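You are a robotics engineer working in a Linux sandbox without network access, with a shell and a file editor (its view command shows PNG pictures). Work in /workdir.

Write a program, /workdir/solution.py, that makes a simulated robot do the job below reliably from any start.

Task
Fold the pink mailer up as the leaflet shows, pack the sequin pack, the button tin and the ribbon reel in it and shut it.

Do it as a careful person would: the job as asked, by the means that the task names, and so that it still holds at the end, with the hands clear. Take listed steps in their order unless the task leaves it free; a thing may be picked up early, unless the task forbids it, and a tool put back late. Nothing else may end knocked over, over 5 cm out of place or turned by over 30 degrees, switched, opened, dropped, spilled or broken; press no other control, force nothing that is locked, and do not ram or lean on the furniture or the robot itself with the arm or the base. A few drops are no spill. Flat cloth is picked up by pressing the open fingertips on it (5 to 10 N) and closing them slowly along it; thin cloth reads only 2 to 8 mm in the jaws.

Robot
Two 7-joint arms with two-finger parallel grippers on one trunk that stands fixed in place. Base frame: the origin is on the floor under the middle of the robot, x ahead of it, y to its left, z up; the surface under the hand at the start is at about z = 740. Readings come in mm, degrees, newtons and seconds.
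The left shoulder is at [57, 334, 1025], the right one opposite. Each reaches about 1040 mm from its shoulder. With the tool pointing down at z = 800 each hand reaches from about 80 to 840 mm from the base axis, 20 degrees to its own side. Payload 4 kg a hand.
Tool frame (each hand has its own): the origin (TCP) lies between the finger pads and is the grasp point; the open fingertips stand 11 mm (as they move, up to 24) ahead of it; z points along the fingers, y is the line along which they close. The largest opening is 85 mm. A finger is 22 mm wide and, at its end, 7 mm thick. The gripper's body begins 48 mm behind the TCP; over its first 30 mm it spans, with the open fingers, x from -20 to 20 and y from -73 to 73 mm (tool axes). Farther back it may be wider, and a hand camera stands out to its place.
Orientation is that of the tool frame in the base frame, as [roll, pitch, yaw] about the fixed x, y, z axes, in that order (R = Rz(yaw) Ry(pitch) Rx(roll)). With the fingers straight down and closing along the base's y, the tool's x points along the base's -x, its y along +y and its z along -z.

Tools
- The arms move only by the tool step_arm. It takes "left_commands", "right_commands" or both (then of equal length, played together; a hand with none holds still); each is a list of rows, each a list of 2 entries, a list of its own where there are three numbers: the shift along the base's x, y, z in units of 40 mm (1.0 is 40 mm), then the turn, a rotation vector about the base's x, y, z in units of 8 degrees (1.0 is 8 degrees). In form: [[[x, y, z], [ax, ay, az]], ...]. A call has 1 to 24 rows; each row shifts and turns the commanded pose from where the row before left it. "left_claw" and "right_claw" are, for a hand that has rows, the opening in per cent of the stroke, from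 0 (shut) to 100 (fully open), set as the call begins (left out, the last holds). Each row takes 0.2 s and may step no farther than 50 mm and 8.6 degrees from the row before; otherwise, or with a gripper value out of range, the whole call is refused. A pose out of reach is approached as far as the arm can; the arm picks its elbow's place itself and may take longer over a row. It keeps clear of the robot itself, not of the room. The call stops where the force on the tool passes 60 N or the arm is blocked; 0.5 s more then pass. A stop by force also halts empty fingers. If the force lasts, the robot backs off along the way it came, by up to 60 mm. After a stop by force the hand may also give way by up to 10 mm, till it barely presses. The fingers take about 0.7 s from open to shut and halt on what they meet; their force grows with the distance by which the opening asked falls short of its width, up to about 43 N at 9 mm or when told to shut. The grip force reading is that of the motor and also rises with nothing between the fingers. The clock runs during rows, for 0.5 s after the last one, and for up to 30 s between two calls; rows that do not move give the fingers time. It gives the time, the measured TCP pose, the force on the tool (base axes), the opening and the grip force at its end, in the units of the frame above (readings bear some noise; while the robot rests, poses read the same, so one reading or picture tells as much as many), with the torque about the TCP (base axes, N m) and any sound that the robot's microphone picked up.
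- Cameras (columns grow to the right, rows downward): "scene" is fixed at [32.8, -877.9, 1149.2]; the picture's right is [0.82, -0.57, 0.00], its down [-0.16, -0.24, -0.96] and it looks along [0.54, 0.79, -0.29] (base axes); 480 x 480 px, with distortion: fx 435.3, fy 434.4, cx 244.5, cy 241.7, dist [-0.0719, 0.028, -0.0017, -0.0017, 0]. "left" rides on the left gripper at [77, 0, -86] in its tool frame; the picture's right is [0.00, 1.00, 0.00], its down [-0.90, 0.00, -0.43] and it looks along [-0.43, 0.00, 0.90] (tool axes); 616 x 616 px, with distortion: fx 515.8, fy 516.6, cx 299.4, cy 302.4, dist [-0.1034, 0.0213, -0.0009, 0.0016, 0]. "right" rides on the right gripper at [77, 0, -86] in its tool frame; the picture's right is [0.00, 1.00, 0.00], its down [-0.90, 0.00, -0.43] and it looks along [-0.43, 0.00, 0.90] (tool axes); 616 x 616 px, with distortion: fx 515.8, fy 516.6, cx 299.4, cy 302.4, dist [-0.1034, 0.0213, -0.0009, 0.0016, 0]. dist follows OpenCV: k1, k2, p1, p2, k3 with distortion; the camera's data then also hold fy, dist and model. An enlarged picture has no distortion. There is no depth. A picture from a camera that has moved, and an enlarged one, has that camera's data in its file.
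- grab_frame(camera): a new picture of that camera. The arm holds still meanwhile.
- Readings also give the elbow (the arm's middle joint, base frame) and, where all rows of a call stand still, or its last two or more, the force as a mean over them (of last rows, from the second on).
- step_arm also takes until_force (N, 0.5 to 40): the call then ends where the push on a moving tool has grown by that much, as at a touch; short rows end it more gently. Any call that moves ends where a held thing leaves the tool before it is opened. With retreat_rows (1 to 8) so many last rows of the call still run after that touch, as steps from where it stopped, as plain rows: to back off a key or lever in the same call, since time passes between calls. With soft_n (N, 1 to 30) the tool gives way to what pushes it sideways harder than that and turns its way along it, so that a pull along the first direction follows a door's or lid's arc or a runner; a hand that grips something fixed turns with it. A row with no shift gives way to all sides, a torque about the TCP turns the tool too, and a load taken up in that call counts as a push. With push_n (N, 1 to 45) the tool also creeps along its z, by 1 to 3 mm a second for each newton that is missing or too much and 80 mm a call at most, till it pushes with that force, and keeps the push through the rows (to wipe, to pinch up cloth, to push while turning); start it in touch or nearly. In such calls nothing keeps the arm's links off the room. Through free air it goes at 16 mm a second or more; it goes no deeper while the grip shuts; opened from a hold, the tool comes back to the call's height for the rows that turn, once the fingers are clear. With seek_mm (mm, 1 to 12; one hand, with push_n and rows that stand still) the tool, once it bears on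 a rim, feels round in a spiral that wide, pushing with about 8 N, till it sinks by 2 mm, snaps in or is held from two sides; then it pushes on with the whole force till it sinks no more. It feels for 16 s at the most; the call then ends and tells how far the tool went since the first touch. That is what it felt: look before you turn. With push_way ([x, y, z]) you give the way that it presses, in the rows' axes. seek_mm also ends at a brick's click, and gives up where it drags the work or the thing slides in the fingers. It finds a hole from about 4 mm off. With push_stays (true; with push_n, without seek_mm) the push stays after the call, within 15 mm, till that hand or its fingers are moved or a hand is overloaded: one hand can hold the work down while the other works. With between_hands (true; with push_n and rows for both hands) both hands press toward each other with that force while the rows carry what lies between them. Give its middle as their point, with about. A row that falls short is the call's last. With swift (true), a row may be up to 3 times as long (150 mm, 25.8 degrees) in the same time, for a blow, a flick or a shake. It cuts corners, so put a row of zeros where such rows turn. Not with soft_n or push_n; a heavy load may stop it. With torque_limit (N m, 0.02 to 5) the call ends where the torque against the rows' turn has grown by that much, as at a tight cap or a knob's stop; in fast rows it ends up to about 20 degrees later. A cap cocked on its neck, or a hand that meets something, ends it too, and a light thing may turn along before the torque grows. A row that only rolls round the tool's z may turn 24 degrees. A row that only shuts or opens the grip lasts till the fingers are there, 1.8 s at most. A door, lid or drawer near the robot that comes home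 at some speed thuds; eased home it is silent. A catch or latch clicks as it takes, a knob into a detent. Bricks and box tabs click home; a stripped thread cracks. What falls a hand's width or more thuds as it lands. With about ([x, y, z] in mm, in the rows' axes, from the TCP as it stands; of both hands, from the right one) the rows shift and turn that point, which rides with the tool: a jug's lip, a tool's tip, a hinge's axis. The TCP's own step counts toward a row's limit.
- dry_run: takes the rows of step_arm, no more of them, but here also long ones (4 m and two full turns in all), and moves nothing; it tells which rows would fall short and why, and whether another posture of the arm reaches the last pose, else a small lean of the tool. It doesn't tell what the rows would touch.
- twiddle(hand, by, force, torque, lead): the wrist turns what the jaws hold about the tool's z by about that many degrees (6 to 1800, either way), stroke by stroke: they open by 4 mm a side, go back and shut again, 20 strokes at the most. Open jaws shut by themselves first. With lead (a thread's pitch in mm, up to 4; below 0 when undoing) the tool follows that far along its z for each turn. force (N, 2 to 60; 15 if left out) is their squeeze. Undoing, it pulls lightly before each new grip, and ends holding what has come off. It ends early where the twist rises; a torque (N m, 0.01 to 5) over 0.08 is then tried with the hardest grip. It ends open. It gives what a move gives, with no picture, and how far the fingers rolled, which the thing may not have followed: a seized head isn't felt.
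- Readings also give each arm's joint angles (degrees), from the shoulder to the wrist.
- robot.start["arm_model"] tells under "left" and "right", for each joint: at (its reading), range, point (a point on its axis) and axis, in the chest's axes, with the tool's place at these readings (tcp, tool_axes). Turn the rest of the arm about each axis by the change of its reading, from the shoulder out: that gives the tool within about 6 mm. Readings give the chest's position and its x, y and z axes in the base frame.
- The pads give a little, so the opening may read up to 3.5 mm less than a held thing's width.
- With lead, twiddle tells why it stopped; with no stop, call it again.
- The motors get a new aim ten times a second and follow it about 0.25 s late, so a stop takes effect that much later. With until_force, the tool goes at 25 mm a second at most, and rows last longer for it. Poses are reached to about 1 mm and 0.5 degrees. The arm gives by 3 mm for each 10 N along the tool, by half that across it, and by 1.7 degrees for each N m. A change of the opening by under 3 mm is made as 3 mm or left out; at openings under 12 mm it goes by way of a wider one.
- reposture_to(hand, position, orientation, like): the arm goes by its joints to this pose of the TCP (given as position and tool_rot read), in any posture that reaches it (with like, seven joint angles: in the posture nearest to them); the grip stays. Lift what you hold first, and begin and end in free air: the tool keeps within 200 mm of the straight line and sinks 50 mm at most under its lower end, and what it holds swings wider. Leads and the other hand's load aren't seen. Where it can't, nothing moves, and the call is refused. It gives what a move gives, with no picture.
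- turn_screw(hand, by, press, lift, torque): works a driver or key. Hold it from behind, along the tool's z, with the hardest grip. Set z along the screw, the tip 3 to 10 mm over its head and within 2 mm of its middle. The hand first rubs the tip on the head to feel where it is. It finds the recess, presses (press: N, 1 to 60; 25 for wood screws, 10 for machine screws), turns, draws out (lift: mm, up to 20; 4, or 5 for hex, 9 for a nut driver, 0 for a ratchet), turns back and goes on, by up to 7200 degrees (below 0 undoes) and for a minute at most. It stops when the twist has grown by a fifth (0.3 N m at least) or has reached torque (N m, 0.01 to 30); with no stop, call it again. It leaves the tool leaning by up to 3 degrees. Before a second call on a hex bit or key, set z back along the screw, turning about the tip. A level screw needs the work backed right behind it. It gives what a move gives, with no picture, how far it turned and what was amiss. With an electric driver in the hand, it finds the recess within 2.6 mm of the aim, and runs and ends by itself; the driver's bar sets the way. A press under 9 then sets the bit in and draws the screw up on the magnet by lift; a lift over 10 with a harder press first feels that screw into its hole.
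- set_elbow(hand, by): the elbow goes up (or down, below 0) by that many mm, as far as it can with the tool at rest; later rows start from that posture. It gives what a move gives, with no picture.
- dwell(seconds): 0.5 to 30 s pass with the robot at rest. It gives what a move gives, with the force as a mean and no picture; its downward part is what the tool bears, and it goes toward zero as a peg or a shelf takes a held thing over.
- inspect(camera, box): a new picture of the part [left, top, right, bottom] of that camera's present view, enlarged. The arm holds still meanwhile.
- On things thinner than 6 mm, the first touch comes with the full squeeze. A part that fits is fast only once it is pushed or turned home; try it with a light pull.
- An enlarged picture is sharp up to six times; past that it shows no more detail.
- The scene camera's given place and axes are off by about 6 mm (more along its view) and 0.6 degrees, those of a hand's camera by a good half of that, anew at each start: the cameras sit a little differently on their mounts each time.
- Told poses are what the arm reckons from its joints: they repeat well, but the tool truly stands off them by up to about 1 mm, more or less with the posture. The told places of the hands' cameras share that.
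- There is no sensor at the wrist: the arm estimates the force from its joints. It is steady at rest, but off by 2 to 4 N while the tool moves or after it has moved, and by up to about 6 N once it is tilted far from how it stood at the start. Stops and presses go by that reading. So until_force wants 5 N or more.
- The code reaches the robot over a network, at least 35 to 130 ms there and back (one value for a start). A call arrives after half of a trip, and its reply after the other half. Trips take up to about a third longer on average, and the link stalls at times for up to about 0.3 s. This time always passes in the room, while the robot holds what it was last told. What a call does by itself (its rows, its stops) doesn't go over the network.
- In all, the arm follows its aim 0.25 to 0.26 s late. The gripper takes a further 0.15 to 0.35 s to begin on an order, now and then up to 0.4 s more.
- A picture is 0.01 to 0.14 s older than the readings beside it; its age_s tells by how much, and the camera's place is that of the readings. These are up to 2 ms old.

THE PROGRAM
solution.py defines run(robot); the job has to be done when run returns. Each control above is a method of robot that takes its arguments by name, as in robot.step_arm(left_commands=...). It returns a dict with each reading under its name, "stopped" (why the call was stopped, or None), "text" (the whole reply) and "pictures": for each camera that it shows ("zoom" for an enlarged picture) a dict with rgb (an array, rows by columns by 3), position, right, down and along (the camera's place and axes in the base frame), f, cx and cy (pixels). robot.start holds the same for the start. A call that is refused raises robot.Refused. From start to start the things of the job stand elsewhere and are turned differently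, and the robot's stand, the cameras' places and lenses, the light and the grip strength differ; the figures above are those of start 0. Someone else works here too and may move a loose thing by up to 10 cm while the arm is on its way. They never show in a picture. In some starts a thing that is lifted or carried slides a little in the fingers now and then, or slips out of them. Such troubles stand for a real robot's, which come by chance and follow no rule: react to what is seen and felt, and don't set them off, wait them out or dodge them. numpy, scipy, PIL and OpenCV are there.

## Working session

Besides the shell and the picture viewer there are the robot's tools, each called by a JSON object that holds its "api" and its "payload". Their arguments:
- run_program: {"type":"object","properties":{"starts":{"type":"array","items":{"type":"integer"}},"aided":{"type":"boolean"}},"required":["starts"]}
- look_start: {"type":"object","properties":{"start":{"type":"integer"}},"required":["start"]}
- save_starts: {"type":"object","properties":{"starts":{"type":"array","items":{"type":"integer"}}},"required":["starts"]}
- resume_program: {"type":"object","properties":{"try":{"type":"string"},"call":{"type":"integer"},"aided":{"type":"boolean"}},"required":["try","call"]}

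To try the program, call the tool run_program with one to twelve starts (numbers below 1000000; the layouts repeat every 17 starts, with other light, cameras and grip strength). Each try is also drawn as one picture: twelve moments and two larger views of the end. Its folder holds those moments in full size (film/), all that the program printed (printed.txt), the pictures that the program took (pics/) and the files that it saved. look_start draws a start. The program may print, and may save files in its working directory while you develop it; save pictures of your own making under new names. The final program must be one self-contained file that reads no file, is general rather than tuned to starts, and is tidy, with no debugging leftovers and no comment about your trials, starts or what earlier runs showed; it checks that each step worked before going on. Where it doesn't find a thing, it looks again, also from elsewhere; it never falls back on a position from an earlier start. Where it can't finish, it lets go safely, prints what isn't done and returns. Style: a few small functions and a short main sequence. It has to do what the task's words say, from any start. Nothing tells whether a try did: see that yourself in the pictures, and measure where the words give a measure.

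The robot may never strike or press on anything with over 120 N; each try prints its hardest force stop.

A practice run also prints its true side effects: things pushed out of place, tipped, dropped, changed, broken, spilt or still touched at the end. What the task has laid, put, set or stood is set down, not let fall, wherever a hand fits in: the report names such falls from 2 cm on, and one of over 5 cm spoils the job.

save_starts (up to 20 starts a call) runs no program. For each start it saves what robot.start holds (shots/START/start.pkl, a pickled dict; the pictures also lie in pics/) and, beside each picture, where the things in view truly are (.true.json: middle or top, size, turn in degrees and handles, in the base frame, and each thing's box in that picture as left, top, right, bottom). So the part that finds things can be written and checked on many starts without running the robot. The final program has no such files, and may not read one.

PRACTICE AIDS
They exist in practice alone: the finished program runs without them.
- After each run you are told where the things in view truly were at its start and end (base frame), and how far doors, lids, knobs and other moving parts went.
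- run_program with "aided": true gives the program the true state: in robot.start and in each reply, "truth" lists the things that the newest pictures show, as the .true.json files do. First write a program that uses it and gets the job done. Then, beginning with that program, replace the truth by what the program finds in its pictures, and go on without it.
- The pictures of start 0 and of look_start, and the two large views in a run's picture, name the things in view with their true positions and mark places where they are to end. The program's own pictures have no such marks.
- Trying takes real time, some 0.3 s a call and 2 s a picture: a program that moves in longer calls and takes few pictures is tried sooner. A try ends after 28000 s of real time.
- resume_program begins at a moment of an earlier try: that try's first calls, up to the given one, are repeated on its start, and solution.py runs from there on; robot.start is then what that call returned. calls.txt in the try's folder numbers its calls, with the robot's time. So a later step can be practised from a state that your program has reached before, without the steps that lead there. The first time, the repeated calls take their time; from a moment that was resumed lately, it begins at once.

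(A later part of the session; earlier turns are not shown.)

```bash
cd /workdir && sed -n '/STAGE earsL/,/STAGE earsR/p' runs/028_start1/log.txt | cut -c1-170; echo; sed -n '/STAGE raiseR/,$p' runs/028_start4/log.txt | cut -c1-200 | grep -v look | head -60; echo; grep -E "roll_side|lock_side" runs/024_start15/log.txt | cut -c1-200
```

```text
STAGE earsL 99
100 pin t203 l(-10,-3,20) F-1,0,-0 w0.0 
101 pin t204 l(-11,-2,3) F-6,-7,41 
102 look 
  SEEN 477,121,-90 err 1.0,0.6,-0.1 Rfe=0/-10
103 fold_ears t208 r(164,-89,46) F-2,-0,2 w0.0 
104 fold_ears t213 r(67,-25,20) F1,2,1 Rfe=141
105 fold_ears t217 
106 fold_ears t219 r(121,-22,16) F-0,1,2 Rfe=81
107 fold_ears t220 r(169,-15,66) F0,1,0 
108 fold_ears t221 r(163,76,44) F-1,-0,2 w0.0 
109 fold_ears t225 l(-14,4,3) F-8,0,41 r(67,26,20) F-2,0,1 M482,123,741,-86,0 F=81 B=61 Rt=1 Rfe=94 Rbe=-7
110 fold_ears t230 M482,122,741,-86,0
111 fold_ears t232 r(124,24,15) F-1,1,2 F=79 Rfe=65
112 fold_ears t233 r(171,5,64) F-0,1,3 lid=0
113 rest t235 r(212,-14,235) F-1,1,1 
114 rest t237 r(211,-14,235) F-1,1,1 w85.0 
115 rest t237 r(210,-14,235) F-1,1,0 
116 look 
  SEEN 482,123,-86 err 0.4,0.9,0.0 Rfe=85/65 Rbe=-7/-7
STAGE earsR 116

STAGE raiseR 146
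147 hold_ears t291 l(-10,-3,20) F-0,-0,0 M541,119,741,-88,0
148 hold_ears t293 l(-100,6,90) F1,-2,1 w34.0 
  SEEN 541,121,-88 err 0.2,1.9,-0.1
150 draw_ears t295 l(-98,6,23) F-2,-2,1 
151 draw_ears t298 l(-96,5,22) F-2,-3,0 w3.3 M540,119,742,-88,0 Lfe=88 Lbe=88
152 draw_ears t300 l(-95,6,9) F-3,-7,24 M543,119,742,-87,0 F=92 B=89 Lfe=89 Lbe=89
153 hold_ears t302 l(-96,4,9) F-2,-1,-1 w15.9 M543,119,741,-87,0 F=85 B=82 Lfe=80 Lbe=81
  SEEN 543,121,-87 err 0.0,1.8,-0.1
155 draw_ears t303 l(-98,5,13) F-1,-1,-1 
156 draw_ears t305 l(-96,5,12) F-1,-1,0 w3.3 M543,121,742,-87,0 Lfe=89 Lbe=89
157 draw_ears t307 l(-96,4,7) F-2,-8,21 F=90 B=87
  SEEN 543,123,-87 err -0.5,1.6,0.1
STAGE hold 158
159 roll_side t311 r(220,-5,53) F-0,0,1 w48.1 Ro=41
160 roll_side t314 r(89,-5,72) F4,-1,2 M543,121,743,-87,1 Lo=1 Rt=21 Ri=10 Ro=90 Rfe=90 Rbe=90
161 roll_side t317 r(79,-4,38) F5,-1,11 M543,121,741,-87,0 Lo=0 Rt=99 Ri=12
162 roll_side t318 r(84,-3,23) F3,-2,14 w49.2 Ri=48
163 roll_side t319 r(89,-4,20) F-1,0,11 w49.6 M544,121,741,-87,0 Ri=59
164 lock_side t320 r(86,-4,20) F-11,7,5 w48.5 M543,119,741,-87,0 Rt=98 Ri=63 Ro=89
165 lock_side t321 r(86,-5,20) F-8,1,8 
166 lock_side t323 r(88,-4,6) F-6,-2,14 
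STAGE lockR 166
167 run t324 l(-96,4,9) F-1,-1,-0 w34.0 M543,119,742,-87,0 Lfe=80 Lbe=80
168 run t327 l(-95,5,109) F-2,-2,1 
169 rest t330 l(-209,-4,235) F-2,-1,1 
170 rest t332 l(-209,-4,235) F-1,-1,2 w85.1 
171 rest t333 l(-210,-4,234) F-1,-0,1 
  SEEN 543,120,-87 err 0.3,1.0,0.3 Rt=90/98 Ri=90/63
173 pry t336 l(-254,-1,20) F-1,-2,1 w20.0 M543,119,741,-87,0
174 pry t337 l(-246,-1,-1) F-3,-1,5 M543,118,741,-87,0
175 pry t338 l(-237,-1,-0) F-10,-1,4 r(89,-3,5) F1,-3,14 M544,115,741,-87,0
176 pry t339 l(-236,-2,10) F-9,0,-0 Lt=3 Li=3 Lo=2
177 pry t342 l(-231,1,9) F-5,1,6 M545,114,741,-87,0 Lt=5 Li=4 Lo=4
178 pry t344 l(-212,-0,32) F-2,-0,1 F=88 Lt=12 Li=10 Lo=15
179 raise_side t347 l(-109,-0,47) F-4,0,-1 r(88,-3,4) F4,1,12 M547,111,741,-87,0 Lt=8 Li=2 Lo=83 Lfe=89 Lbe=89 Rt=93 Ri=68 Ro=90
180 raise_side t349 M546,111,741,-87,0
181 raise_side t351 l(-230,-1,50) F-1,0,1 B=86 Lo=42
182 rest t354 l(-212,-4,234) F-2,-0,2 Lfe=83 Lbe=81
183 rest t355 l(-211,-4,234) F-1,-0,2 w84.7 M546,112,741,-87,0
184 rest t356 l(-211,-4,234) F-1,-0,2 
  SEEN 547,112,-87 err 0.6,0.6,0.2 Lo=47/42 Ri=90/68
STAGE raiseL 185
186 roll_side t360 l(-221,-5,54) F-3,-0,3 w48.1 
187 roll_side t364 l(-90,-4,72) F-6,-1,2 Lt=24 Li=12 Lo=90 Lfe=90 Lbe=90
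188 roll_side t366 l(-78,-5,31) F-0,-1,4 Lt=98 Li=35
189 roll_side t367 l(-85,-5,13) F1,-2,2 w37.7 Li=56
190 roll_side t369 l(-90,-5,11) F2,-1,3 w34.4 M546,113,741,-87,0 Lt=94 Li=67
191 lock_side t370 l(-97,-5,11) F-4,-2,4 w9.2 r(82,-6,3) F1,-1,0 M545,114,742,-87,0 F=87 Lt=70 Li=110 Rt=91 Ri=71 stopped in row 2 (left hand): the held thing left the tool; the commanded pose is now 
192 lock_side t371 l(-96,-5,11) F-5,-3,3 M545,113,742,-87,0 Rt=89 Ri=74
193 lock_side t373 l(-96,-5,10) F-11,-11,38 Lt=77 Li=103
STAGE lockL 193
194 run t375 l(-90,-6,10) F-1,0,-2 w30.0 M545,116,741,-87,0 Lt=79 Li=100 Rt=90 Ro=89
195 rest t379 l(-206,-5,235) F0,-1,1 
196 rest t380 l(-205,-5,235) F-2,-0,2 w85.1 
197 rest t382 l(-210,-4,235) F-1,-2,0 
198 run t384 r(94,-6,14) F-2,-1,2 w52.5 M546,100,747,-87,3
199 rest t388 r(210,-28,236) F-2,-0,0 M613,-96,967,-177,50
200 rest t389 r(207,-28,234) F1,1,1 w85.1 M577,-112,799,-173,78 B=84 Rt=57 Ri=42 Ro=50 Rfe=84 Rbe=81 heard: thud
201 rest t390 r(209,-27,235) F-2,-0,1 

13 roll_side t255 r(221,-6,54) F3,-0,-0 w48.7 Rfe=84
14 roll_side t259 r(89,-6,73) F5,-0,1 M538,-4,742,-94,0 Rt=28 Ri=13 Ro=90 Rfe=90 Rbe=90
15 roll_side t261 r(78,-6,32) F1,0,2 M538,-4,741,-94,0 Rt=93 Ri=36
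16 roll_side t262 r(85,-7,13) F0,1,2 w38.1 Ri=61
17 roll_side t263 r(91,-6,12) F-2,2,3 w34.4 Ri=69
18 lock_side t265 r(98,-7,11) F2,0,3 w9.5 M538,-6,741,-94,0 Rt=70 Ri=110
19 lock_side t266 r(97,-7,11) F3,1,4 
20 lock_side t268 r(98,-5,6) F7,-5,25 Rt=80 Ri=100 heard: click, click
21 lock_side t269 r(95,-7,11) F-1,-0,0 w30.5 
44 roll_side t308 l(-220,-5,54) F0,-0,-0 w48.7 
45 roll_side t311 l(-88,-3,74) F-3,1,0 Lt=26 Li=13 Lo=90 Lfe=90 Lbe=90
46 roll_side t313 l(-77,-4,32) F0,-0,3 Lt=99 Li=28
47 roll_side t314 l(-86,-2,19) F-8,-4,11 w38.1 Li=54
48 roll_side t316 l(-94,-0,23) F-13,-6,18 w36.1 Lt=98 Li=63 Lo=89
49 lock_side t316 l(-89,-1,19) F3,2,11 w19.9 Lt=84 Li=83
50 lock_side t318 l(-89,-1,19) F5,2,11 Li=85
51 lock_side t319 l(-89,-0,12) F5,-4,30 Lt=78 Li=92
52 lock_side t321 l(-95,-4,11) F0,-0,-1 w30.0 Lt=80 Li=99
```

```bash
cd /workdir && sed -n '1,/STAGE room/p' runs/028_start8/log.txt | grep -E "grip|set_down|pick_up.* w|STAGE" | cut -c1-140 | head -20; sed -n '/STAGE raiseR/,/STAGE raiseL/p' runs/028_start8/log.txt | cut -c1-170 | grep -vE "look|rest" | tail -n +5
```

```text
10 pick_up t13 l(-208,197,60) F0,-0,0 w85.1 
14 pick_up t17 l(-208,199,9) F-0,-0,-0 w73.9 
16 set_down t21 l(-92,423,6) F-1,1,1  stopped in row 2 (left hand): the force on the tool changed by as much as was asked; the commanded pos
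17 set_down t22 l(-91,424,3) F-0,0,1 w82.9 
18 set_down t24 l(-92,424,34) F1,1,-1 
20 pick_up t27 r(-172,-110,60) F0,-1,1 w85.1 
24 pick_up t31 r(-173,-113,8) F-1,0,-2 w49.9 M564,41,742,11,0
26 set_down t35 r(-258,-135,3) F-1,-0,0 
27 set_down t36 r(-257,-135,1) F-1,-1,1 w59.5 
28 set_down t37 r(-258,-135,32) F-0,-1,-2 
STAGE room 29
152 draw_ears t294 l(-98,5,23) F1,1,-1 
153 draw_ears t296 l(-96,5,24) F-1,1,-1 w3.2 M479,114,742,-87,0 Lfe=88 Lbe=88
154 draw_ears t298 l(-94,4,9) F1,-7,25 M481,114,742,-87,0 F=92 B=92 Lfe=89 Lbe=89
155 hold_ears t300 l(-95,5,8) F1,-0,-1 w16.0 M481,114,741,-87,0 F=85 B=82 Lfe=81 Lbe=81
  SEEN 481,114,-87 err 0.3,-0.2,-0.3
157 draw_ears t301 l(-97,5,13) F0,1,-2 B=81
158 draw_ears t303 l(-95,5,13) F0,-1,2 w2.9 M481,114,742,-87,0 Lfe=90 Lbe=90
159 draw_ears t304 l(-94,4,7) F0,-6,20 M481,114,741,-87,0 F=90 B=87 Lfe=90 Lbe=91
  SEEN 481,114,-88 err 0.3,-0.1,-0.3
STAGE hold 160
161 roll_side t308 r(220,-5,53) F4,0,-0 w48.0 Ro=35
162 roll_side t311 r(88,-5,71) F4,0,-2 M481,114,742,-88,0 Ri=3 Ro=85 Rfe=89 Rbe=89
163 roll_side t314 r(77,-4,31) F1,1,1 M481,114,741,-88,0 Rt=98 Ri=29 Ro=89
164 roll_side t315 r(84,-5,13) F-1,0,2 w37.1 Ri=55
165 roll_side t316 r(89,-5,12) F-2,-0,3 w33.9 Rt=92 Ri=69 Ro=90 Rbe=90
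166 lock_side t318 l(-96,4,7) F-3,-0,-0 r(94,-5,11) F7,-2,4 w9.3 M481,115,741,-87,0 Rt=71 Ri=109 stopped in row 2 (right hand): the held thing left the tool; the commande
167 lock_side t319 r(94,-5,11) F5,-2,4 
168 lock_side t320 r(94,-5,11) F13,-9,36 
STAGE lockR 168
169 run t322 l(-94,6,9) F1,0,-2 w33.9 M482,116,741,-88,0 Lfe=81 Lbe=80 Rt=73 Ri=107
170 run t324 l(-94,5,109) F1,1,-2 Rt=75 Ri=105
  SEEN 482,117,-88 err 0.4,0.6,0.0 Rt=90/80 Ri=90/101
174 pry t332 l(-252,0,20) F0,1,0 w19.2 M482,117,741,-88,0
175 pry t333 l(-244,0,0) F-3,-1,5 M483,117,741,-88,0
176 pry t334 l(-240,0,1) F-19,1,4 
177 pry t336 l(-239,-1,11) F-17,0,0 M482,117,741,-87,0 Lt=4 Li=5
178 pry t338 l(-231,3,8) F-10,-0,1 M483,116,741,-88,0 Lt=9 Li=10 Rt=81 Ri=100
179 pry t340 l(-210,1,31) F-2,1,-1 M483,116,742,-88,0 Lt=11 Li=11 Lo=15
180 raise_side t343 l(-107,1,48) F-1,-1,0 r(98,-4,9) F9,-5,32 M485,114,741,-88,0 Lt=127 Lo=12 Lfe=88 Lbe=88 Ri=98
181 raise_side t345 Lo=10 Lfe=85 Lbe=86 Rt=82
182 raise_side t347 l(-226,1,50) F0,-1,-0 M485,115,742,-88,0 Lt=71 Li=5 Lo=4
  SEEN 485,116,-88 err 0.2,0.1,-0.1 Lo=50/4 Ri=90/98
STAGE raiseL 185
```

```bash
cd /workdir && sed -n '/STAGE tray/,$p' runs/028_start8/log.txt | cut -c1-190 | grep -vE "look|rest|fold_wing|crease_tuck|leave_tray" | head -75
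```

```text
STAGE tray 203
204 pick_up t388 l(-321,-79,59) F-0,1,1 w84.8 
206 pick_up t389 l(-322,-79,30) F-0,1,-0 
207 pick_up t391 l(-322,-78,7) F1,0,1 
208 pick_up t393 l(-321,-79,9) F-1,1,-1 w73.9 
209 carry t395 l(-215,-31,32) F0,1,-1 
210 carry t399 l(-0,29,19) F-0,1,-1 
211 set_down t401 l(-1,29,8) F1,2,1  stopped in row 2 (left hand): the force on the tool changed by as much as was asked; the commanded pose now lies on the row's line, as far along as the t
212 set_down t402 l(-1,30,6) F-0,1,-0 w82.9 
213 set_down t403 l(-1,20,34) F1,2,-0 
  SEEN 485,122,-88 err 0.7,0.0,-0.1 Li=90/29 Lfe=90/81 Lbe=90/80
sequin pack:-0,27,11 y92 t0 button tin:253,-163,8 y1 t0 ribbon reel:557,-62,8 y-155 t0
STAGE sequin pack 218
219 pick_up t425 r(255,-161,60) F1,0,0 w85.1 
221 pick_up t426 r(253,-161,31) F1,0,0 
222 pick_up t428 r(253,-161,8) F1,-2,-0 
223 pick_up t430 r(253,-162,9) F2,0,-1 w50.6 
224 carry t432 r(215,-30,33) F2,-2,-1 
225 carry t436 r(-22,-19,19) F1,0,0 
226 set_down t437 r(-22,-19,7) F1,-0,1 
227 set_down t438 r(-22,-19,5) F0,0,1 w58.9 
228 set_down t440 r(-22,-23,35) F1,-1,-1 
229 nudge_tin t441 r(18,-19,41) F1,-0,-1 w0.0 
230 nudge_tin t444 r(-12,-19,12) F-0,-1,0 
  SEEN 485,121,-88 err 0.8,-0.1,-0.4 Li=90/29 Lfe=90/81 Lbe=90/80
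sequin pack:-1,27,11 y92 t0 button tin:-55,-22,11 y25 t0 ribbon reel:558,-59,8 y-155 t0
STAGE button tin 235
236 pick_up t456 r(557,-61,59) F1,-0,2 w85.1 
238 pick_up t457 r(558,-61,29) F1,-1,-0 
239 pick_up t459 r(558,-61,7) F0,0,1 
240 pick_up t461 r(558,-61,8) F1,-0,-2 w51.8 
241 carry t464 r(215,-31,31) F2,-1,0 
242 carry t467 r(23,-19,17) F0,-1,0 
243 set_down t468 r(23,-19,6) F2,-1,0 
244 set_down t470 r(23,-18,5) F0,-0,-0 w60.5 
245 set_down t471 r(23,-23,35) F1,0,-2 
  SEEN 485,122,-88 err 0.7,0.2,-0.4 Li=90/29 Lfe=90/81 Lbe=90/80
sequin pack:-0,27,11 y92 t0 button tin:-55,-22,11 y25 t0 ribbon reel:23,-19,11 y-143 t0
STAGE ribbon reel 250
251 clamp_wall t484 r(95,-15,85) F0,-2,-0 w32.0 
252 clamp_wall t484 r(94,-15,45) F2,-0,0 
253 clamp_wall t486 r(95,-15,45) F0,-0,0 w9.6 M485,123,742,-88,0
254 clamp_wall t487 r(94,-15,44) F2,-3,8 M485,123,741,-88,0
  SEEN 485,124,-88 err 0.0,0.4,-0.1
  SEEN 487,125,-88 err 2.1,0.1,0.2 tuck=53/54
STAGE tuck 268
  SEEN 486,125,-88 err 1.0,0.1,0.0 Lw=85/82
STAGE wing1 276
277 pin_wall t537 l(-102,-10,72) F2,0,-0 w7.0 
278 pin_wall t539 l(-94,-10,53) F0,-1,0 Lfe=89
279 run t541 r(97,-17,39) F1,-1,1 w32.3 M485,125,741,-88,0 Ri=94
  SEEN 486,125,-88 err 0.9,0.2,-0.5 Li=90/29 Lo=90/4 Lbe=90/80
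STAGE swap 283
  SEEN 470,188,-101 err 1.1,-0.4,-0.2 Li=90/29 Lo=90/6 Lfe=90/81 Lbe=90/79 Rw=88/2
STAGE wing2 292
293 lower_lid t568 r(20,58,226) F1,-0,-1 w37.1 
294 lower_lid t570 r(20,49,173) F2,-3,6 M470,189,741,-101,0 lid=2 tuck=102
295 lower_lid t574 l(-34,-5,49) F0,-0,0 r(19,-3,153) F2,1,8 M477,186,743,-112,2 F=88 B=91 lid=28 tuck=65 Lo=4 Lw=74 Lfe=70 stopped in row 12 (right hand): the force on the tool passed its li
296 lower_lid t576 l(-35,-7,49) F2,-0,3 r(17,-8,149) F2,1,0 M473,188,742,-112,1 stopped in row 11 (right hand): the force on the tool passed its limit at 63 N (the readings are from after th
297 lower_lid t578 l(-38,-12,50) F1,-1,3 r(12,-27,154) F10,2,22 w80.0 M462,186,744,-118,2 F=84 lid=30 tuck=60 Lfe=61 stopped in row 3 (right hand): the force on the tool passed its limit at 
298 lower_lid t580 r(10,-33,142) F4,-2,8 M461,186,744,-119,2 tuck=58 stopped in row 11 (right hand): the force on the tool passed its limit at 64 N (the readings are from after the stop); th
STAGE lid 298
299 run t584 M461,187,744,-119,2
300 unpin t585 r(10,-33,170) F-1,-0,-1 M461,187,747,-119,5 F=87 lid=27 tuck=65
304 unpin t593 l(-39,-11,84) F1,-1,-2 M459,189,741,-118,0 tuck=53 Lfe=65
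  SEEN 459,189,-118 err 0.2,-0.4,-0.3 lid=12/13 tuck=90/51 Li=90/29 Lw=85/73 Lfe=90/65 Rw=88/1
sequin pack:-4,28,11 y60 t0 button tin:-42,-29,11 y-5 t0 ribbon reel:20,-24,11 y-171 t0
```

```bash
cd /workdir && ls && wc -l src/* dev/* && cat src/00_geometry.py src/10_arms.py
```

```text
dev
pics
runs
shots
solution.py
src
start0
    121 src/00_geometry.py
     75 src/10_arms.py
    209 src/20_sight.py
    202 src/25_room.py
    181 src/30_fold.py
     35 src/40_pack.py
     74 src/50_shut.py
   1303 dev/a.png
  11252 dev/all_scene.png
   7822 dev/b.png
      3 dev/build.sh
     15 dev/chk.py
     52 dev/fake.py
    109 dev/geo.py
     89 dev/hooks.py
   8683 dev/layouts.png
     33 dev/layouts.py
     41 dev/leaf.py
     78 dev/lib0.py
      5 dev/mounts.pkl
     10 dev/offline.py
     29 dev/plan.py
     15 dev/sheet.py
     24 dev/swivel.py
     12 dev/t1.py
     11 dev/t2.py
     17 dev/t3.py
     15 dev/t4.py
     15 dev/t5.py
     20 dev/t6.py
     43 dev/t7.py
     19 dev/util.py
     14 dev/vt1.py
     25 dev/vt2.py
     13 dev/vt3.py
     21 dev/vt4.py
     12 dev/vt5.py
     18 dev/vt6.py
  30715 total
"""Fold the pink mailer, pack the three things in it and shut it.

Lengths are in mm, angles in degrees, poses are 4 x 4 matrices. The mailer's own frame lies on the
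table under the middle of its floor, with x to the right and y toward the lid. A side is -1 (left)
or +1 (right) and also names the hand on that side.
"""
from itertools import takewhile

import cv2
import numpy as np
from scipy import ndimage
from scipy.optimize import least_squares
from scipy.spatial.transform import Rotation

LEFT, RIGHT = -1, 1
NAME = {LEFT: "left", RIGHT: "right"}
TABLE_Z = 740.0
CARD = 3.0
FRONT, UP = np.array([0, -1.0, 0]), np.array([0, 0, 1.0])


class Failed(Exception):
    """A step did not work, and trying it again has not helped."""


# ---------------------------------------------------------------- geometry

def unit(v):
    return np.asarray(v, float) / np.linalg.norm(v)


def shift(x=0.0, y=0.0, z=0.0):
    pose = np.eye(4)
    pose[:3, 3] = x, y, z
    return pose


def turn(x=0.0, y=0.0, z=0.0):
    pose = np.eye(4)
    pose[:3, :3] = Rotation.from_rotvec([x, y, z], degrees=True).as_matrix()
    return pose


def apply(pose, points):
    return np.asarray(points, float) @ pose[:3, :3].T + pose[:3, 3]


def aim(tips, back, camera):
    """Pose of a hand from its fingertips, the way to its wrist and the way to its camera."""
    z = -unit(back)
    x = unit(camera - z * (z @ camera))
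    pose = shift(*tips)
    pose[:3, :3] = np.column_stack([x, np.cross(z, x), z])
    return pose


def leaning(side, angle, y=0.0):
    """The way to the wrist of a hand that leans to its own side."""
    return side * np.sin(np.radians(angle)), y, np.cos(np.radians(angle))


def tip_reach(width):
    """How far the fingertips stand ahead of the TCP at this opening."""
    return np.sqrt(57.5 ** 2 - (width / 2 - 5.7) ** 2) - 33


# ---------------------------------------------------------------- the mailer

def make_panels():
    """name: (parent, point on the hinge, hinge axis, outline), all as the blank lies flat."""
    def mirrored(half):
        return half + [(-x, y) for x, y in half[::-1]]

    ear = [(95, 61.5), (145, 61.5), (149.5, 66), (149.5, 105), (125, 118.5), (95, 120)]
    wing = [(87, 124.5), (96, 125.5), (105, 130), (113, 136), (122, 145), (132, 158), (141, 173), (141, 211), (87, 230.5)]
    panels = {
        "floor": (None, (0, 0), (1, 0), mirrored([(98.2, -59), (98.2, 59)])),
        "front": ("floor", (0, -59), (-1, 0), mirrored([(95, -121), (95, -59)])),
        "back": ("floor", (0, 59), (1, 0), mirrored([(95, 59), (95, 122)])),
        "lid": ("back", (0, 122), (1, 0), mirrored([(87, 122), (87, 236.3)])),
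        "tuck": ("lid", (0, 236.3), (1, 0), mirrored([(82, 236.3), (82, 275), (77, 287), (64, 293.5)])),
    }
    for side, name in NAME.items():
        for part, parent, hinge, outline in (
                ("outer", "floor", 98.2, [(98.2, -60.3), (161.4, -60.3), (161.4, 60.3), (98.2, 60.3)]),
                ("top", f"{name} outer", 161.4, [(161.4, -56.5), (168.2, -56.5), (168.2, 56.5), (161.4, 56.5)]),
                ("inner", f"{name} top", 168.2, [(168.2, -56.5), (228.5, -53), (228.5, 53), (168.2, 56.5)]),
                ("front ear", "front", 95, [(x, -y) for x, y in ear[::-1]]),
                ("back ear", "back", 95, ear),
                ("wing", "lid", 87, wing)):
            panels[f"{name} {part}"] = parent, (side * hinge, 0), (0, -side), [(side * x, y) for x, y in outline[::side]]
    return panels


PANELS = make_panels()


class Mailer:
    """Where the mailer lies, and how far each of its creases is folded."""

    def __init__(self, x, y, yaw):
        self.place = np.array([x, y, yaw], float)
        self.angles = dict.fromkeys(PANELS, 0.0)

    @property
    def pose(self):
        return shift(*self.place[:2], TABLE_Z) @ turn(z=self.place[2])

    def panel(self, name, changed=None):
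        """Takes a panel from the flat blank to the base frame, with some angles changed if given."""
        parent, (x, y), axis, _ = PANELS[name]
        if parent is None:
            return self.pose
        angle = (changed or {}).get(name, self.angles[name])
        fold = shift(x, y, CARD / 2) @ turn(*np.multiply(axis, angle)) @ shift(-x, -y, -CARD / 2)
        return self.panel(parent, changed) @ fold

    def aim(self, tips, back, camera):
        return self.pose @ aim(tips, back, camera)


# ---------------------------------------------------------------- the arms

class Arms:
    """Moves the hands. A hand's pose has the tool's axes and lies between the two fingertips."""

    def __init__(self, robot):
        self.robot = robot
        self.reading = robot.start
        self.goal = {side: self.tcp(side) for side in NAME}
        self.width = {side: self.opening(side) for side in NAME}
        self.mounts = {side: np.zeros(6) for side in NAME}

    def picture(self, side):
        return Picture(self.robot.grab_frame(camera=NAME[side])["pictures"][NAME[side]], self.mounts[side])

    def read(self, side, what):
        return self.reading[f"{NAME[side]}_{what}"]

    def opening(self, side):
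        return float(np.clip(self.read(side, "gripper_width"), 0, 85))

    def tcp(self, side):
        pose = shift(*self.read(side, "position"))
        pose[:3, :3] = Rotation.from_euler("xyz", self.read(side, "tool_rot"), degrees=True).as_matrix()
        return pose

    def tips(self, side):
        return self.tcp(side) @ shift(z=tip_reach(self.opening(side)))

    def move(self, side, *path, width=None, **options):
        return self.move_both({side: path}, {} if width is None else {side: width}, **options)

    def move_both(self, paths, widths=None, step=45.0, least=1, **options):
        """Leads the hands through their poses, `step` mm a row at most. True if nothing stopped them."""
        self.width.update(widths or {})
        rows = {side: [] for side in paths}
        for k in range(max(map(len, paths.values()))):
            legs = {}
            for side, path in paths.items():
                old, new = self.goal[side], path[min(k, len(path) - 1)] @ shift(z=-tip_reach(self.width[side]))
                legs[side] = (new[:3, 3] - old[:3, 3], Rotation.from_matrix(new[:3, :3] @ old[:3, :3].T).as_rotvec(degrees=True))
                self.goal[side] = new
            count = int(np.ceil(max(max(np.linalg.norm(way) / step, np.linalg.norm(angle) / 8.4, least)
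                                    for way, angle in legs.values())))
            for side, (way, angle) in legs.items():
                rows[side] += [[list(way / count / 40), list(angle / count / 8)]] * count
        options.update({f"{NAME[side]}_claw": width / 0.85 for side, width in (widths or {}).items()})
        for first in range(0, max(map(len, rows.values())), 24):
            commands = {f"{NAME[side]}_commands": rows[side][first:first + 24] for side in rows}
            self.reading = self.robot.step_arm(**commands, **options)
            if self.reading["stopped"] or "out of reach" in self.reading["text"]:
                self.goal.update({side: self.tcp(side) for side in (NAME if self.reading["stopped"] else paths)})
                return False
        return True

    def here(self, side):
        """The pose that the hand was last sent to."""
        return self.goal[side] @ shift(z=tip_reach(self.width[side]))

    def grip(self, side, width):
        self.move(side, self.here(side), width=width, least=4)
        return self.opening(side)

    def settle(self, side, joints):
        """Keeps the hand where it is, but brings the arm's joints back near these angles."""
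        if np.abs(np.subtract(self.read(side, "joint angles"), joints)).max() > 12:
            goal = self.goal[side]
            self.reading = self.robot.reposture_to(
                hand=NAME[side], position=list(goal[:3, 3]), like=list(joints),
                orientation=list(Rotation.from_matrix(goal[:3, :3]).as_euler("xyz", degrees=True)))

    def wait(self, seconds):
        self.reading = self.robot.dwell(seconds=seconds)
```

```bash
cd /workdir && cat src/30_fold.py src/40_pack.py src/50_shut.py
```

```text
# ---------------------------------------------------------------- folding

REST_JOINTS = (-62, 46, -52, 97, -14, 68, 114)
FINGERTIP = np.array([(sx * x, sy * y, z) for x, y, z in ((11, 3.3, 0), (11, 7, -2), (7, 13, -8))
                      for sx in (-1, 1) for sy in (-1, 1)])


def resting(box, side):
    """Where a hand waits: at its own side, with its camera on the mailer."""
    return standing(*box.place[:2], -90) @ aim((side * 210, -15, 235), leaning(side, 50), UP)


def rest(arms, box, side, clear=120):
    """Draws the hand back along its fingers, takes it to its own side and puts the elbow back in place."""
    arms.move(side, arms.here(side) @ shift(z=-clear), resting(box, side))
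    arms.move(side, resting(box, side), width=85)
    arms.settle(side, REST_JOINTS)


def pin(arms, box, side, x, y, back, camera=FRONT):
    """Presses the card on the table with the shut fingertips."""
    def at(z):
        return box.aim((x, y, z), back, camera)
    arms.move(side, at(20) @ shift(z=-130), at(20), width=0)
    arms.move(side, at(-15), step=9)


def unpin(arms, box, side):
    arms.move(side, shift(z=35) @ arms.here(side), step=18)
    rest(arms, box, side)


def against(box, name, changed, spot, back, camera):
    """The pose in which the fingertips touch the outside of a panel."""
    panel = box.panel(name, changed)
    pose = box.aim((0, 0, 0), back, camera)
    outward = -panel[:3, 2]
    pose[:3, 3] = apply(panel, (*spot, 0)) + outward * np.max(FINGERTIP @ pose[:3, :3].T @ -outward)
    return pose


def pry(arms, box, side, spot, heading, way, camera):
    """Gets the fingertips under a flap that lies flat, and lifts its edge. The other hand pins the card.

    The flap's edge faces toward `heading` at `spot`. One finger bears on the edge and lifts it by
    friction; the hand then rolls, so that the other finger, on the side `way`, gets below the edge.
    """
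    span = 23
    hand = aim((11, way * span / 2, 0), UP, np.array([camera, 0, 0]))
    pinned = arms.tips(-side)[:2, 3]

    def at(inward, up, yaw=-4, roll=-2, lean=0):
        edge = box.pose @ shift(*spot) @ turn(z=heading) @ shift(-inward, -way * span / 2, up)
        return edge @ turn(z=way * yaw) @ turn(y=lean) @ turn(x=-way * roll) @ hand
    arms.move(side, at(-14, 110), at(-14, 20), width=span - 3.3)
    arms.move(side, at(-6, -1), step=10)
    arms.move(side, at(8, -1), step=5)
    arms.move(side, at(9, 11), step=6)
    arms.move(side, at(9, 11, -4, 21), at(7.5, 11, 4, 21), at(7.5, 17, 4, 21, 30), least=2)
    box.place[:2] += arms.tips(-side)[:2, 3] - pinned
    arms.move(side, at(9, 25, 4, 21, 30), at(14, 33, 4, 10, 30), at(26, 38, 0, 0, 30), step=6)


def raise_front(arms, box):
    pin(arms, box, LEFT, 22, 36, leaning(LEFT, 25, 0.1), -FRONT)
    look(arms, box, RIGHT)
    pry(arms, box, RIGHT, (32, -121), -90, 1, 1)
    arc = [against(box, "front", {"front": angle}, (np.interp(angle, (60, 120), (32, 48)), -104),
                   (0.1, -np.interp(angle, (60, 120), (0.55, 0.3)), 1), FRONT)
           for angle in (60, 75, 90, 105, 120, 135, 151)]
    arms.move(RIGHT, *arc, step=12)
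    arms.wait(6)
    arms.move(RIGHT, *arc[:0:-1], step=20)
    box.angles["front"] = 85
    rest(arms, box, RIGHT)
    unpin(arms, box, LEFT)


def raise_back(arms, box):
    pin(arms, box, RIGHT, 15, 192, leaning(RIGHT, 20, -0.2))
    look(arms, box, LEFT)
    pry(arms, box, LEFT, (-141, 192), 180, 1, -1)
    arms.move(LEFT, *[against(box, "left wing", {"left wing": angle}, (-124, 192), leaning(LEFT, 30), UP)
                      for angle in (65, 85, 100)], step=12)
    arms.wait(1)

    def holding(back, wing, depth=0):
        panel = box.panel("left wing", {"back": back, "lid": 0, "left wing": wing})
        return panel @ aim((-111 + depth, 190, CARD / 2), (-1, 0, 0), -FRONT)
    arms.move(LEFT, arms.here(LEFT) @ shift(z=-70), holding(0, 62, -60), width=50)
    arms.move(LEFT, holding(0, 62), step=20)
    arms.grip(LEFT, 0)
    arms.move(RIGHT, shift(z=30) @ arms.here(RIGHT), shift(z=130) @ arms.here(RIGHT))
    pin(arms, box, RIGHT, 148, 10, leaning(RIGHT, 40))
    arc = [holding(back, np.interp(back, (0, 90, 150), (62, 0, -12))) for back in range(10, 151, 10)]
    arms.move(LEFT, *arc, step=25)
    arms.wait(6)
    arms.move(LEFT, *arc[:7:-1], holding(85, 0), step=25)
    arms.grip(LEFT, 30)
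    box.angles["back"] = 85
    rest(arms, box, LEFT, 70)
    unpin(arms, box, RIGHT)


def pin_floor(arms, box, side):
    pin(arms, box, side, side * 11, -3, leaning(side, 17, -0.06))


def fold_ears(arms, box, side):
    """Sweeps both ears in. They are pushed low down, where the push does not tip their walls."""
    for end, wall in ((-1, "front"), (1, "back")):
        ear = f"{NAME[side]} {wall} ear"

        def at(angle, wall_angle):
            back = leaning(side, np.interp(angle, (30, 120), (45, 40)), np.interp(angle, (0, 120), (-0.175 - 0.125 * end, -0.25 * end)))
            return against(box, ear, {ear: angle, wall: wall_angle}, (side * 138, end * 75), back, FRONT + 0.6 * UP)
        arc = [at(angle, np.interp(angle, (45, 143), (box.angles[wall], 86))) for angle in (-16, 5, 25, 45, 65, 85, 105, 125, 143)]
        arms.move(side, shift(z=45) @ arc[0] @ shift(z=-45), arc[0] @ shift(z=-45), width=0)
        arms.move(side, *arc, step=15)
        arms.wait(4)
        arms.move(side, at(125, 89), at(105, 92), at(85, 94), at(65, 94), step=15)
        arms.move(side, arms.here(side) @ shift(z=-70))
        box.angles[ear] = 84
    rest(arms, box, side, 0)


def at_ears(box, side, x, z):
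    return box.aim((side * x, 5, z), (0, -0.46, 1), FRONT)


def draw_ears(arms, box, side, by):
    """Pinches the tips of both ears and draws them down till the fingers bear on the floor.

    That turns the front and the back wall upright, by about a degree for each mm.
    """
    arms.move(side, at_ears(box, side, 98, 7.6 + by), step=20)
    arms.move(side, at_ears(box, side, 96, 7.6 + by), width=0, least=4)
    arms.move(side, at_ears(box, side, 96, 7), at_ears(box, side, 96, -3), step=4)


def hold_ears(arms, box, side):
    arms.move(side, shift(z=35) @ arms.here(side), step=18)
    arms.move(side, shift(z=55) @ arms.here(side), at_ears(box, side, 101, 90), width=34)
    look(arms, box, -side)
    draw_ears(arms, box, side, 15)
    arms.move(side, at_ears(box, side, 96, 8), width=16, least=5)
    look(arms, box, -side)
    draw_ears(arms, box, side, 4)


def raise_side(arms, box, side):
    """Lifts the side flap and stands it against the ears."""
    outer = f"{NAME[side]} outer"
    pry(arms, box, side, (side * 228.5, 0), 90 - side * 90, side, -1)
    arms.move(side, box.aim((side * 170, 0, 36), leaning(side, 40), UP),
              *[against(box, outer, {outer: angle}, (side * 145, 0), leaning(side, 40), UP) for angle in (50, 70, 88)], step=12)
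    arms.wait(2)
    arms.move(side, box.aim((side * 230, 0, 50), leaning(side, 45), UP))
    box.angles[outer] = 50
    rest(arms, box, side, 50)


def astride(box, side, x, z, lean, width):
    """The hand over a side wall, with the tip of its outer finger at x and z."""
    return box.aim((side * x, -5, z), leaning(side, lean), FRONT) @ shift(y=side * width / 2)


def roll_side(arms, box, side):
    """Rolls the side flap over the ears, with one finger outside the wall and one inside."""
    arms.move(side, astride(box, side, 265, 75, 52, 48), astride(box, side, 235, 35, 52, 48), width=48)
    arms.move(side, *[astride(box, side, x, z, 52, 48) for x, z in ((160, 35), (125, 45), (102, 53))], step=12)
    arms.move(side, *[astride(box, side, 102, z, lean, 48) for z, lean in ((52, 35), (50, 20), (26, 10))], step=8)
    arms.move(side, astride(box, side, 103, 14, -2, 37), width=37, least=2)
    arms.move(side, astride(box, side, 108, 14, -9, 34), width=34)


def lock_side(arms, box, side):
    """Pinches the wall, with the inner finger rising so that the tabs ride over the floor, and draws them into their slots."""
    arms.move(side, astride(box, side, 100, 11, 1, 10), width=0, least=2)
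    arms.move(side, astride(box, side, 100, 11, 0, 10), least=3)
    arms.move(side, astride(box, side, 100, -7, 0, 10), step=3)


# ---------------------------------------------------------------- packing

# Where each item is set down in the tray, and how far the hand then leans away from the lid.
BERTHS = {"sequin pack": (0, 30, 18), "button tin": (-22, -19, 8), "ribbon reel": (22, -19, 8)}


def in_tray(box, x, y, z, tilt):
    return box.aim((x, y, z), (0, -np.tan(np.radians(tilt)), 1), FRONT)


def put_in(arms, bench, item):
    box, (x, y, tilt) = bench.box, BERTHS[item]
    side = pick_up(arms, bench, item, tilt)
    beside = in_tray(box, side * 215, -30, 31, tilt)
    lifted = shift(z=24) @ arms.here(side)
    turned = shift(*(lifted - beside)[:3, 3]) @ beside
    if not carry(arms, side, item, lifted, turned, beside, step=30):
        return side
    if carry(arms, side, item, shift(z=55) @ beside, in_tray(box, x, y - 12, 86, tilt), in_tray(box, x, y, 50, tilt), in_tray(box, x, y, 17, tilt), step=30):
        set_down(arms, side, item, in_tray(box, x, y, 10, tilt))
    return side


def nudge_tin(arms, box, side):
    """Pushes the tin toward the left wall, which the hand can't get near while it holds it."""
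    x, y, tilt = BERTHS["button tin"]
    arms.move(side, in_tray(box, x + 40, y, 40, tilt), width=0, least=5)
    arms.move(side, in_tray(box, x + 40, y, 9, tilt), in_tray(box, x + 2, y, 9, tilt), in_tray(box, x + 10, y, 12, tilt), step=10)


def leave_tray(arms, box, side):
    arms.move(side, arms.here(side) @ shift(z=-30), in_tray(box, side * 10, -25, 110, 15), in_tray(box, side * 200, -35, 170, 15))
    rest(arms, box, side, 0)


# ---------------------------------------------------------------- shutting

def clamp_wall(arms, box, side):
    """Pinches a side wall and holds the tray down by it."""
    def at(z):
        return box.aim((side * 95, -15, z), (0, -0.1, 1), FRONT)
    arms.move(side, at(130), at(85), width=32)
    arms.move(side, at(45), step=20)
    arms.grip(side, 0)
    arms.move(side, at(39), step=6)


def pin_wall(arms, box, side):
    """Presses on the outer edge of a side wall, out of the way of the lid. The edge lies between the fingertips."""
    def at(x, z):
        return box.aim((side * x, -10, z), leaning(side, 42), FRONT)
    arms.move(side, at(150, 140), at(101, 72), width=6.5)
    arms.move(side, at(97, 67), at(93, 53), step=5)


def fold_wing(arms, box, side):
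    """Sweeps a wing of the lid in. It is pushed low down, where the push does not tip the lid."""
    wing = f"{NAME[side]} wing"

    def at(angle):
        back = leaning(side, 58, np.interp(angle, (50, 150), (-0.05, -0.3)))
        return against(box, wing, {wing: angle}, (side * 120, 160), back, UP)
    arc = [at(angle) for angle in (-25, 0, 25, 50, 75, 100, 125, 150)]
    arms.move(side, arc[0] @ shift(z=-60), width=0)
    arms.move(side, *arc, step=14)
    arms.wait(5)
    arms.move(side, at(125), at(100), at(70), step=14)
    arms.move(side, arms.here(side) @ shift(z=-70))
    box.angles[wing] = 86


def crease_tuck(arms, box, side):
    """Takes the tuck flap by its end and bends it forward."""
    def at(angle):
        return box.panel("tuck", {"tuck": angle}) @ aim((side * 62, 266, CARD / 2), (side, 0.45, 0), np.array([0, -1.0, 0]))
    away = shift(z=-70)
    arms.move(side, at(90) @ away @ away, at(0) @ away @ away, at(0) @ away, width=40)
    arms.move(side, at(0), step=20)
    arms.grip(side, 0)
    arms.move(side, *[at(angle) for angle in (25, 50, 75, 105)])
    arms.wait(1)
    arms.move(side, at(80), at(55))
    arms.grip(side, 30)
    arms.move(side, at(55) @ away, at(55) @ away @ away, at(90) @ away @ away)
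    box.angles["tuck"] = 55


def over_lid(box, side, name, y, changed, tilt, width):
    """The open hand over the lid's fold, one fingertip on the lid or on the tuck flap."""
    pose = box.aim((0, 0, 0), (0, -np.tan(np.radians(tilt)), 1), np.array([-side, 0, 0.0]))
    pose[:3, 3] = apply(box.panel(name, changed), (side * 20, y, 0))
    return pose @ shift(y=side * width / 2 * (-1 if name == "lid" else 1))


def lower_lid(arms, box, side):
    """One finger holds the tuck flap folded, the other leads the lid down and presses it home."""
    def caged(lid, tuck):
        return over_lid(box, side, "tuck", 266, {"lid": lid, "tuck": tuck}, max(lid - 35, 0), 37)

    def pressing(lid, tilt):
        return over_lid(box, side, "lid", 206, {"lid": lid}, tilt, 85)
    arms.move(side, shift(z=25) @ caged(0, 45) @ shift(x=-110), shift(z=25) @ caged(0, 45), width=37)
    arms.move(side, *[caged(0, tuck) for tuck in (50, 70, 90, 112)], step=10)
    arms.move(side, *[caged(lid, 114) for lid in range(10, 61, 10)], step=12)
    arms.move(side, caged(66, 112), caged(72, 106), step=6)
    arms.move(side, pressing(72, 15), width=85, least=3)
    arms.move(side, pressing(80, 0), pressing(93, 0), step=6)
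```

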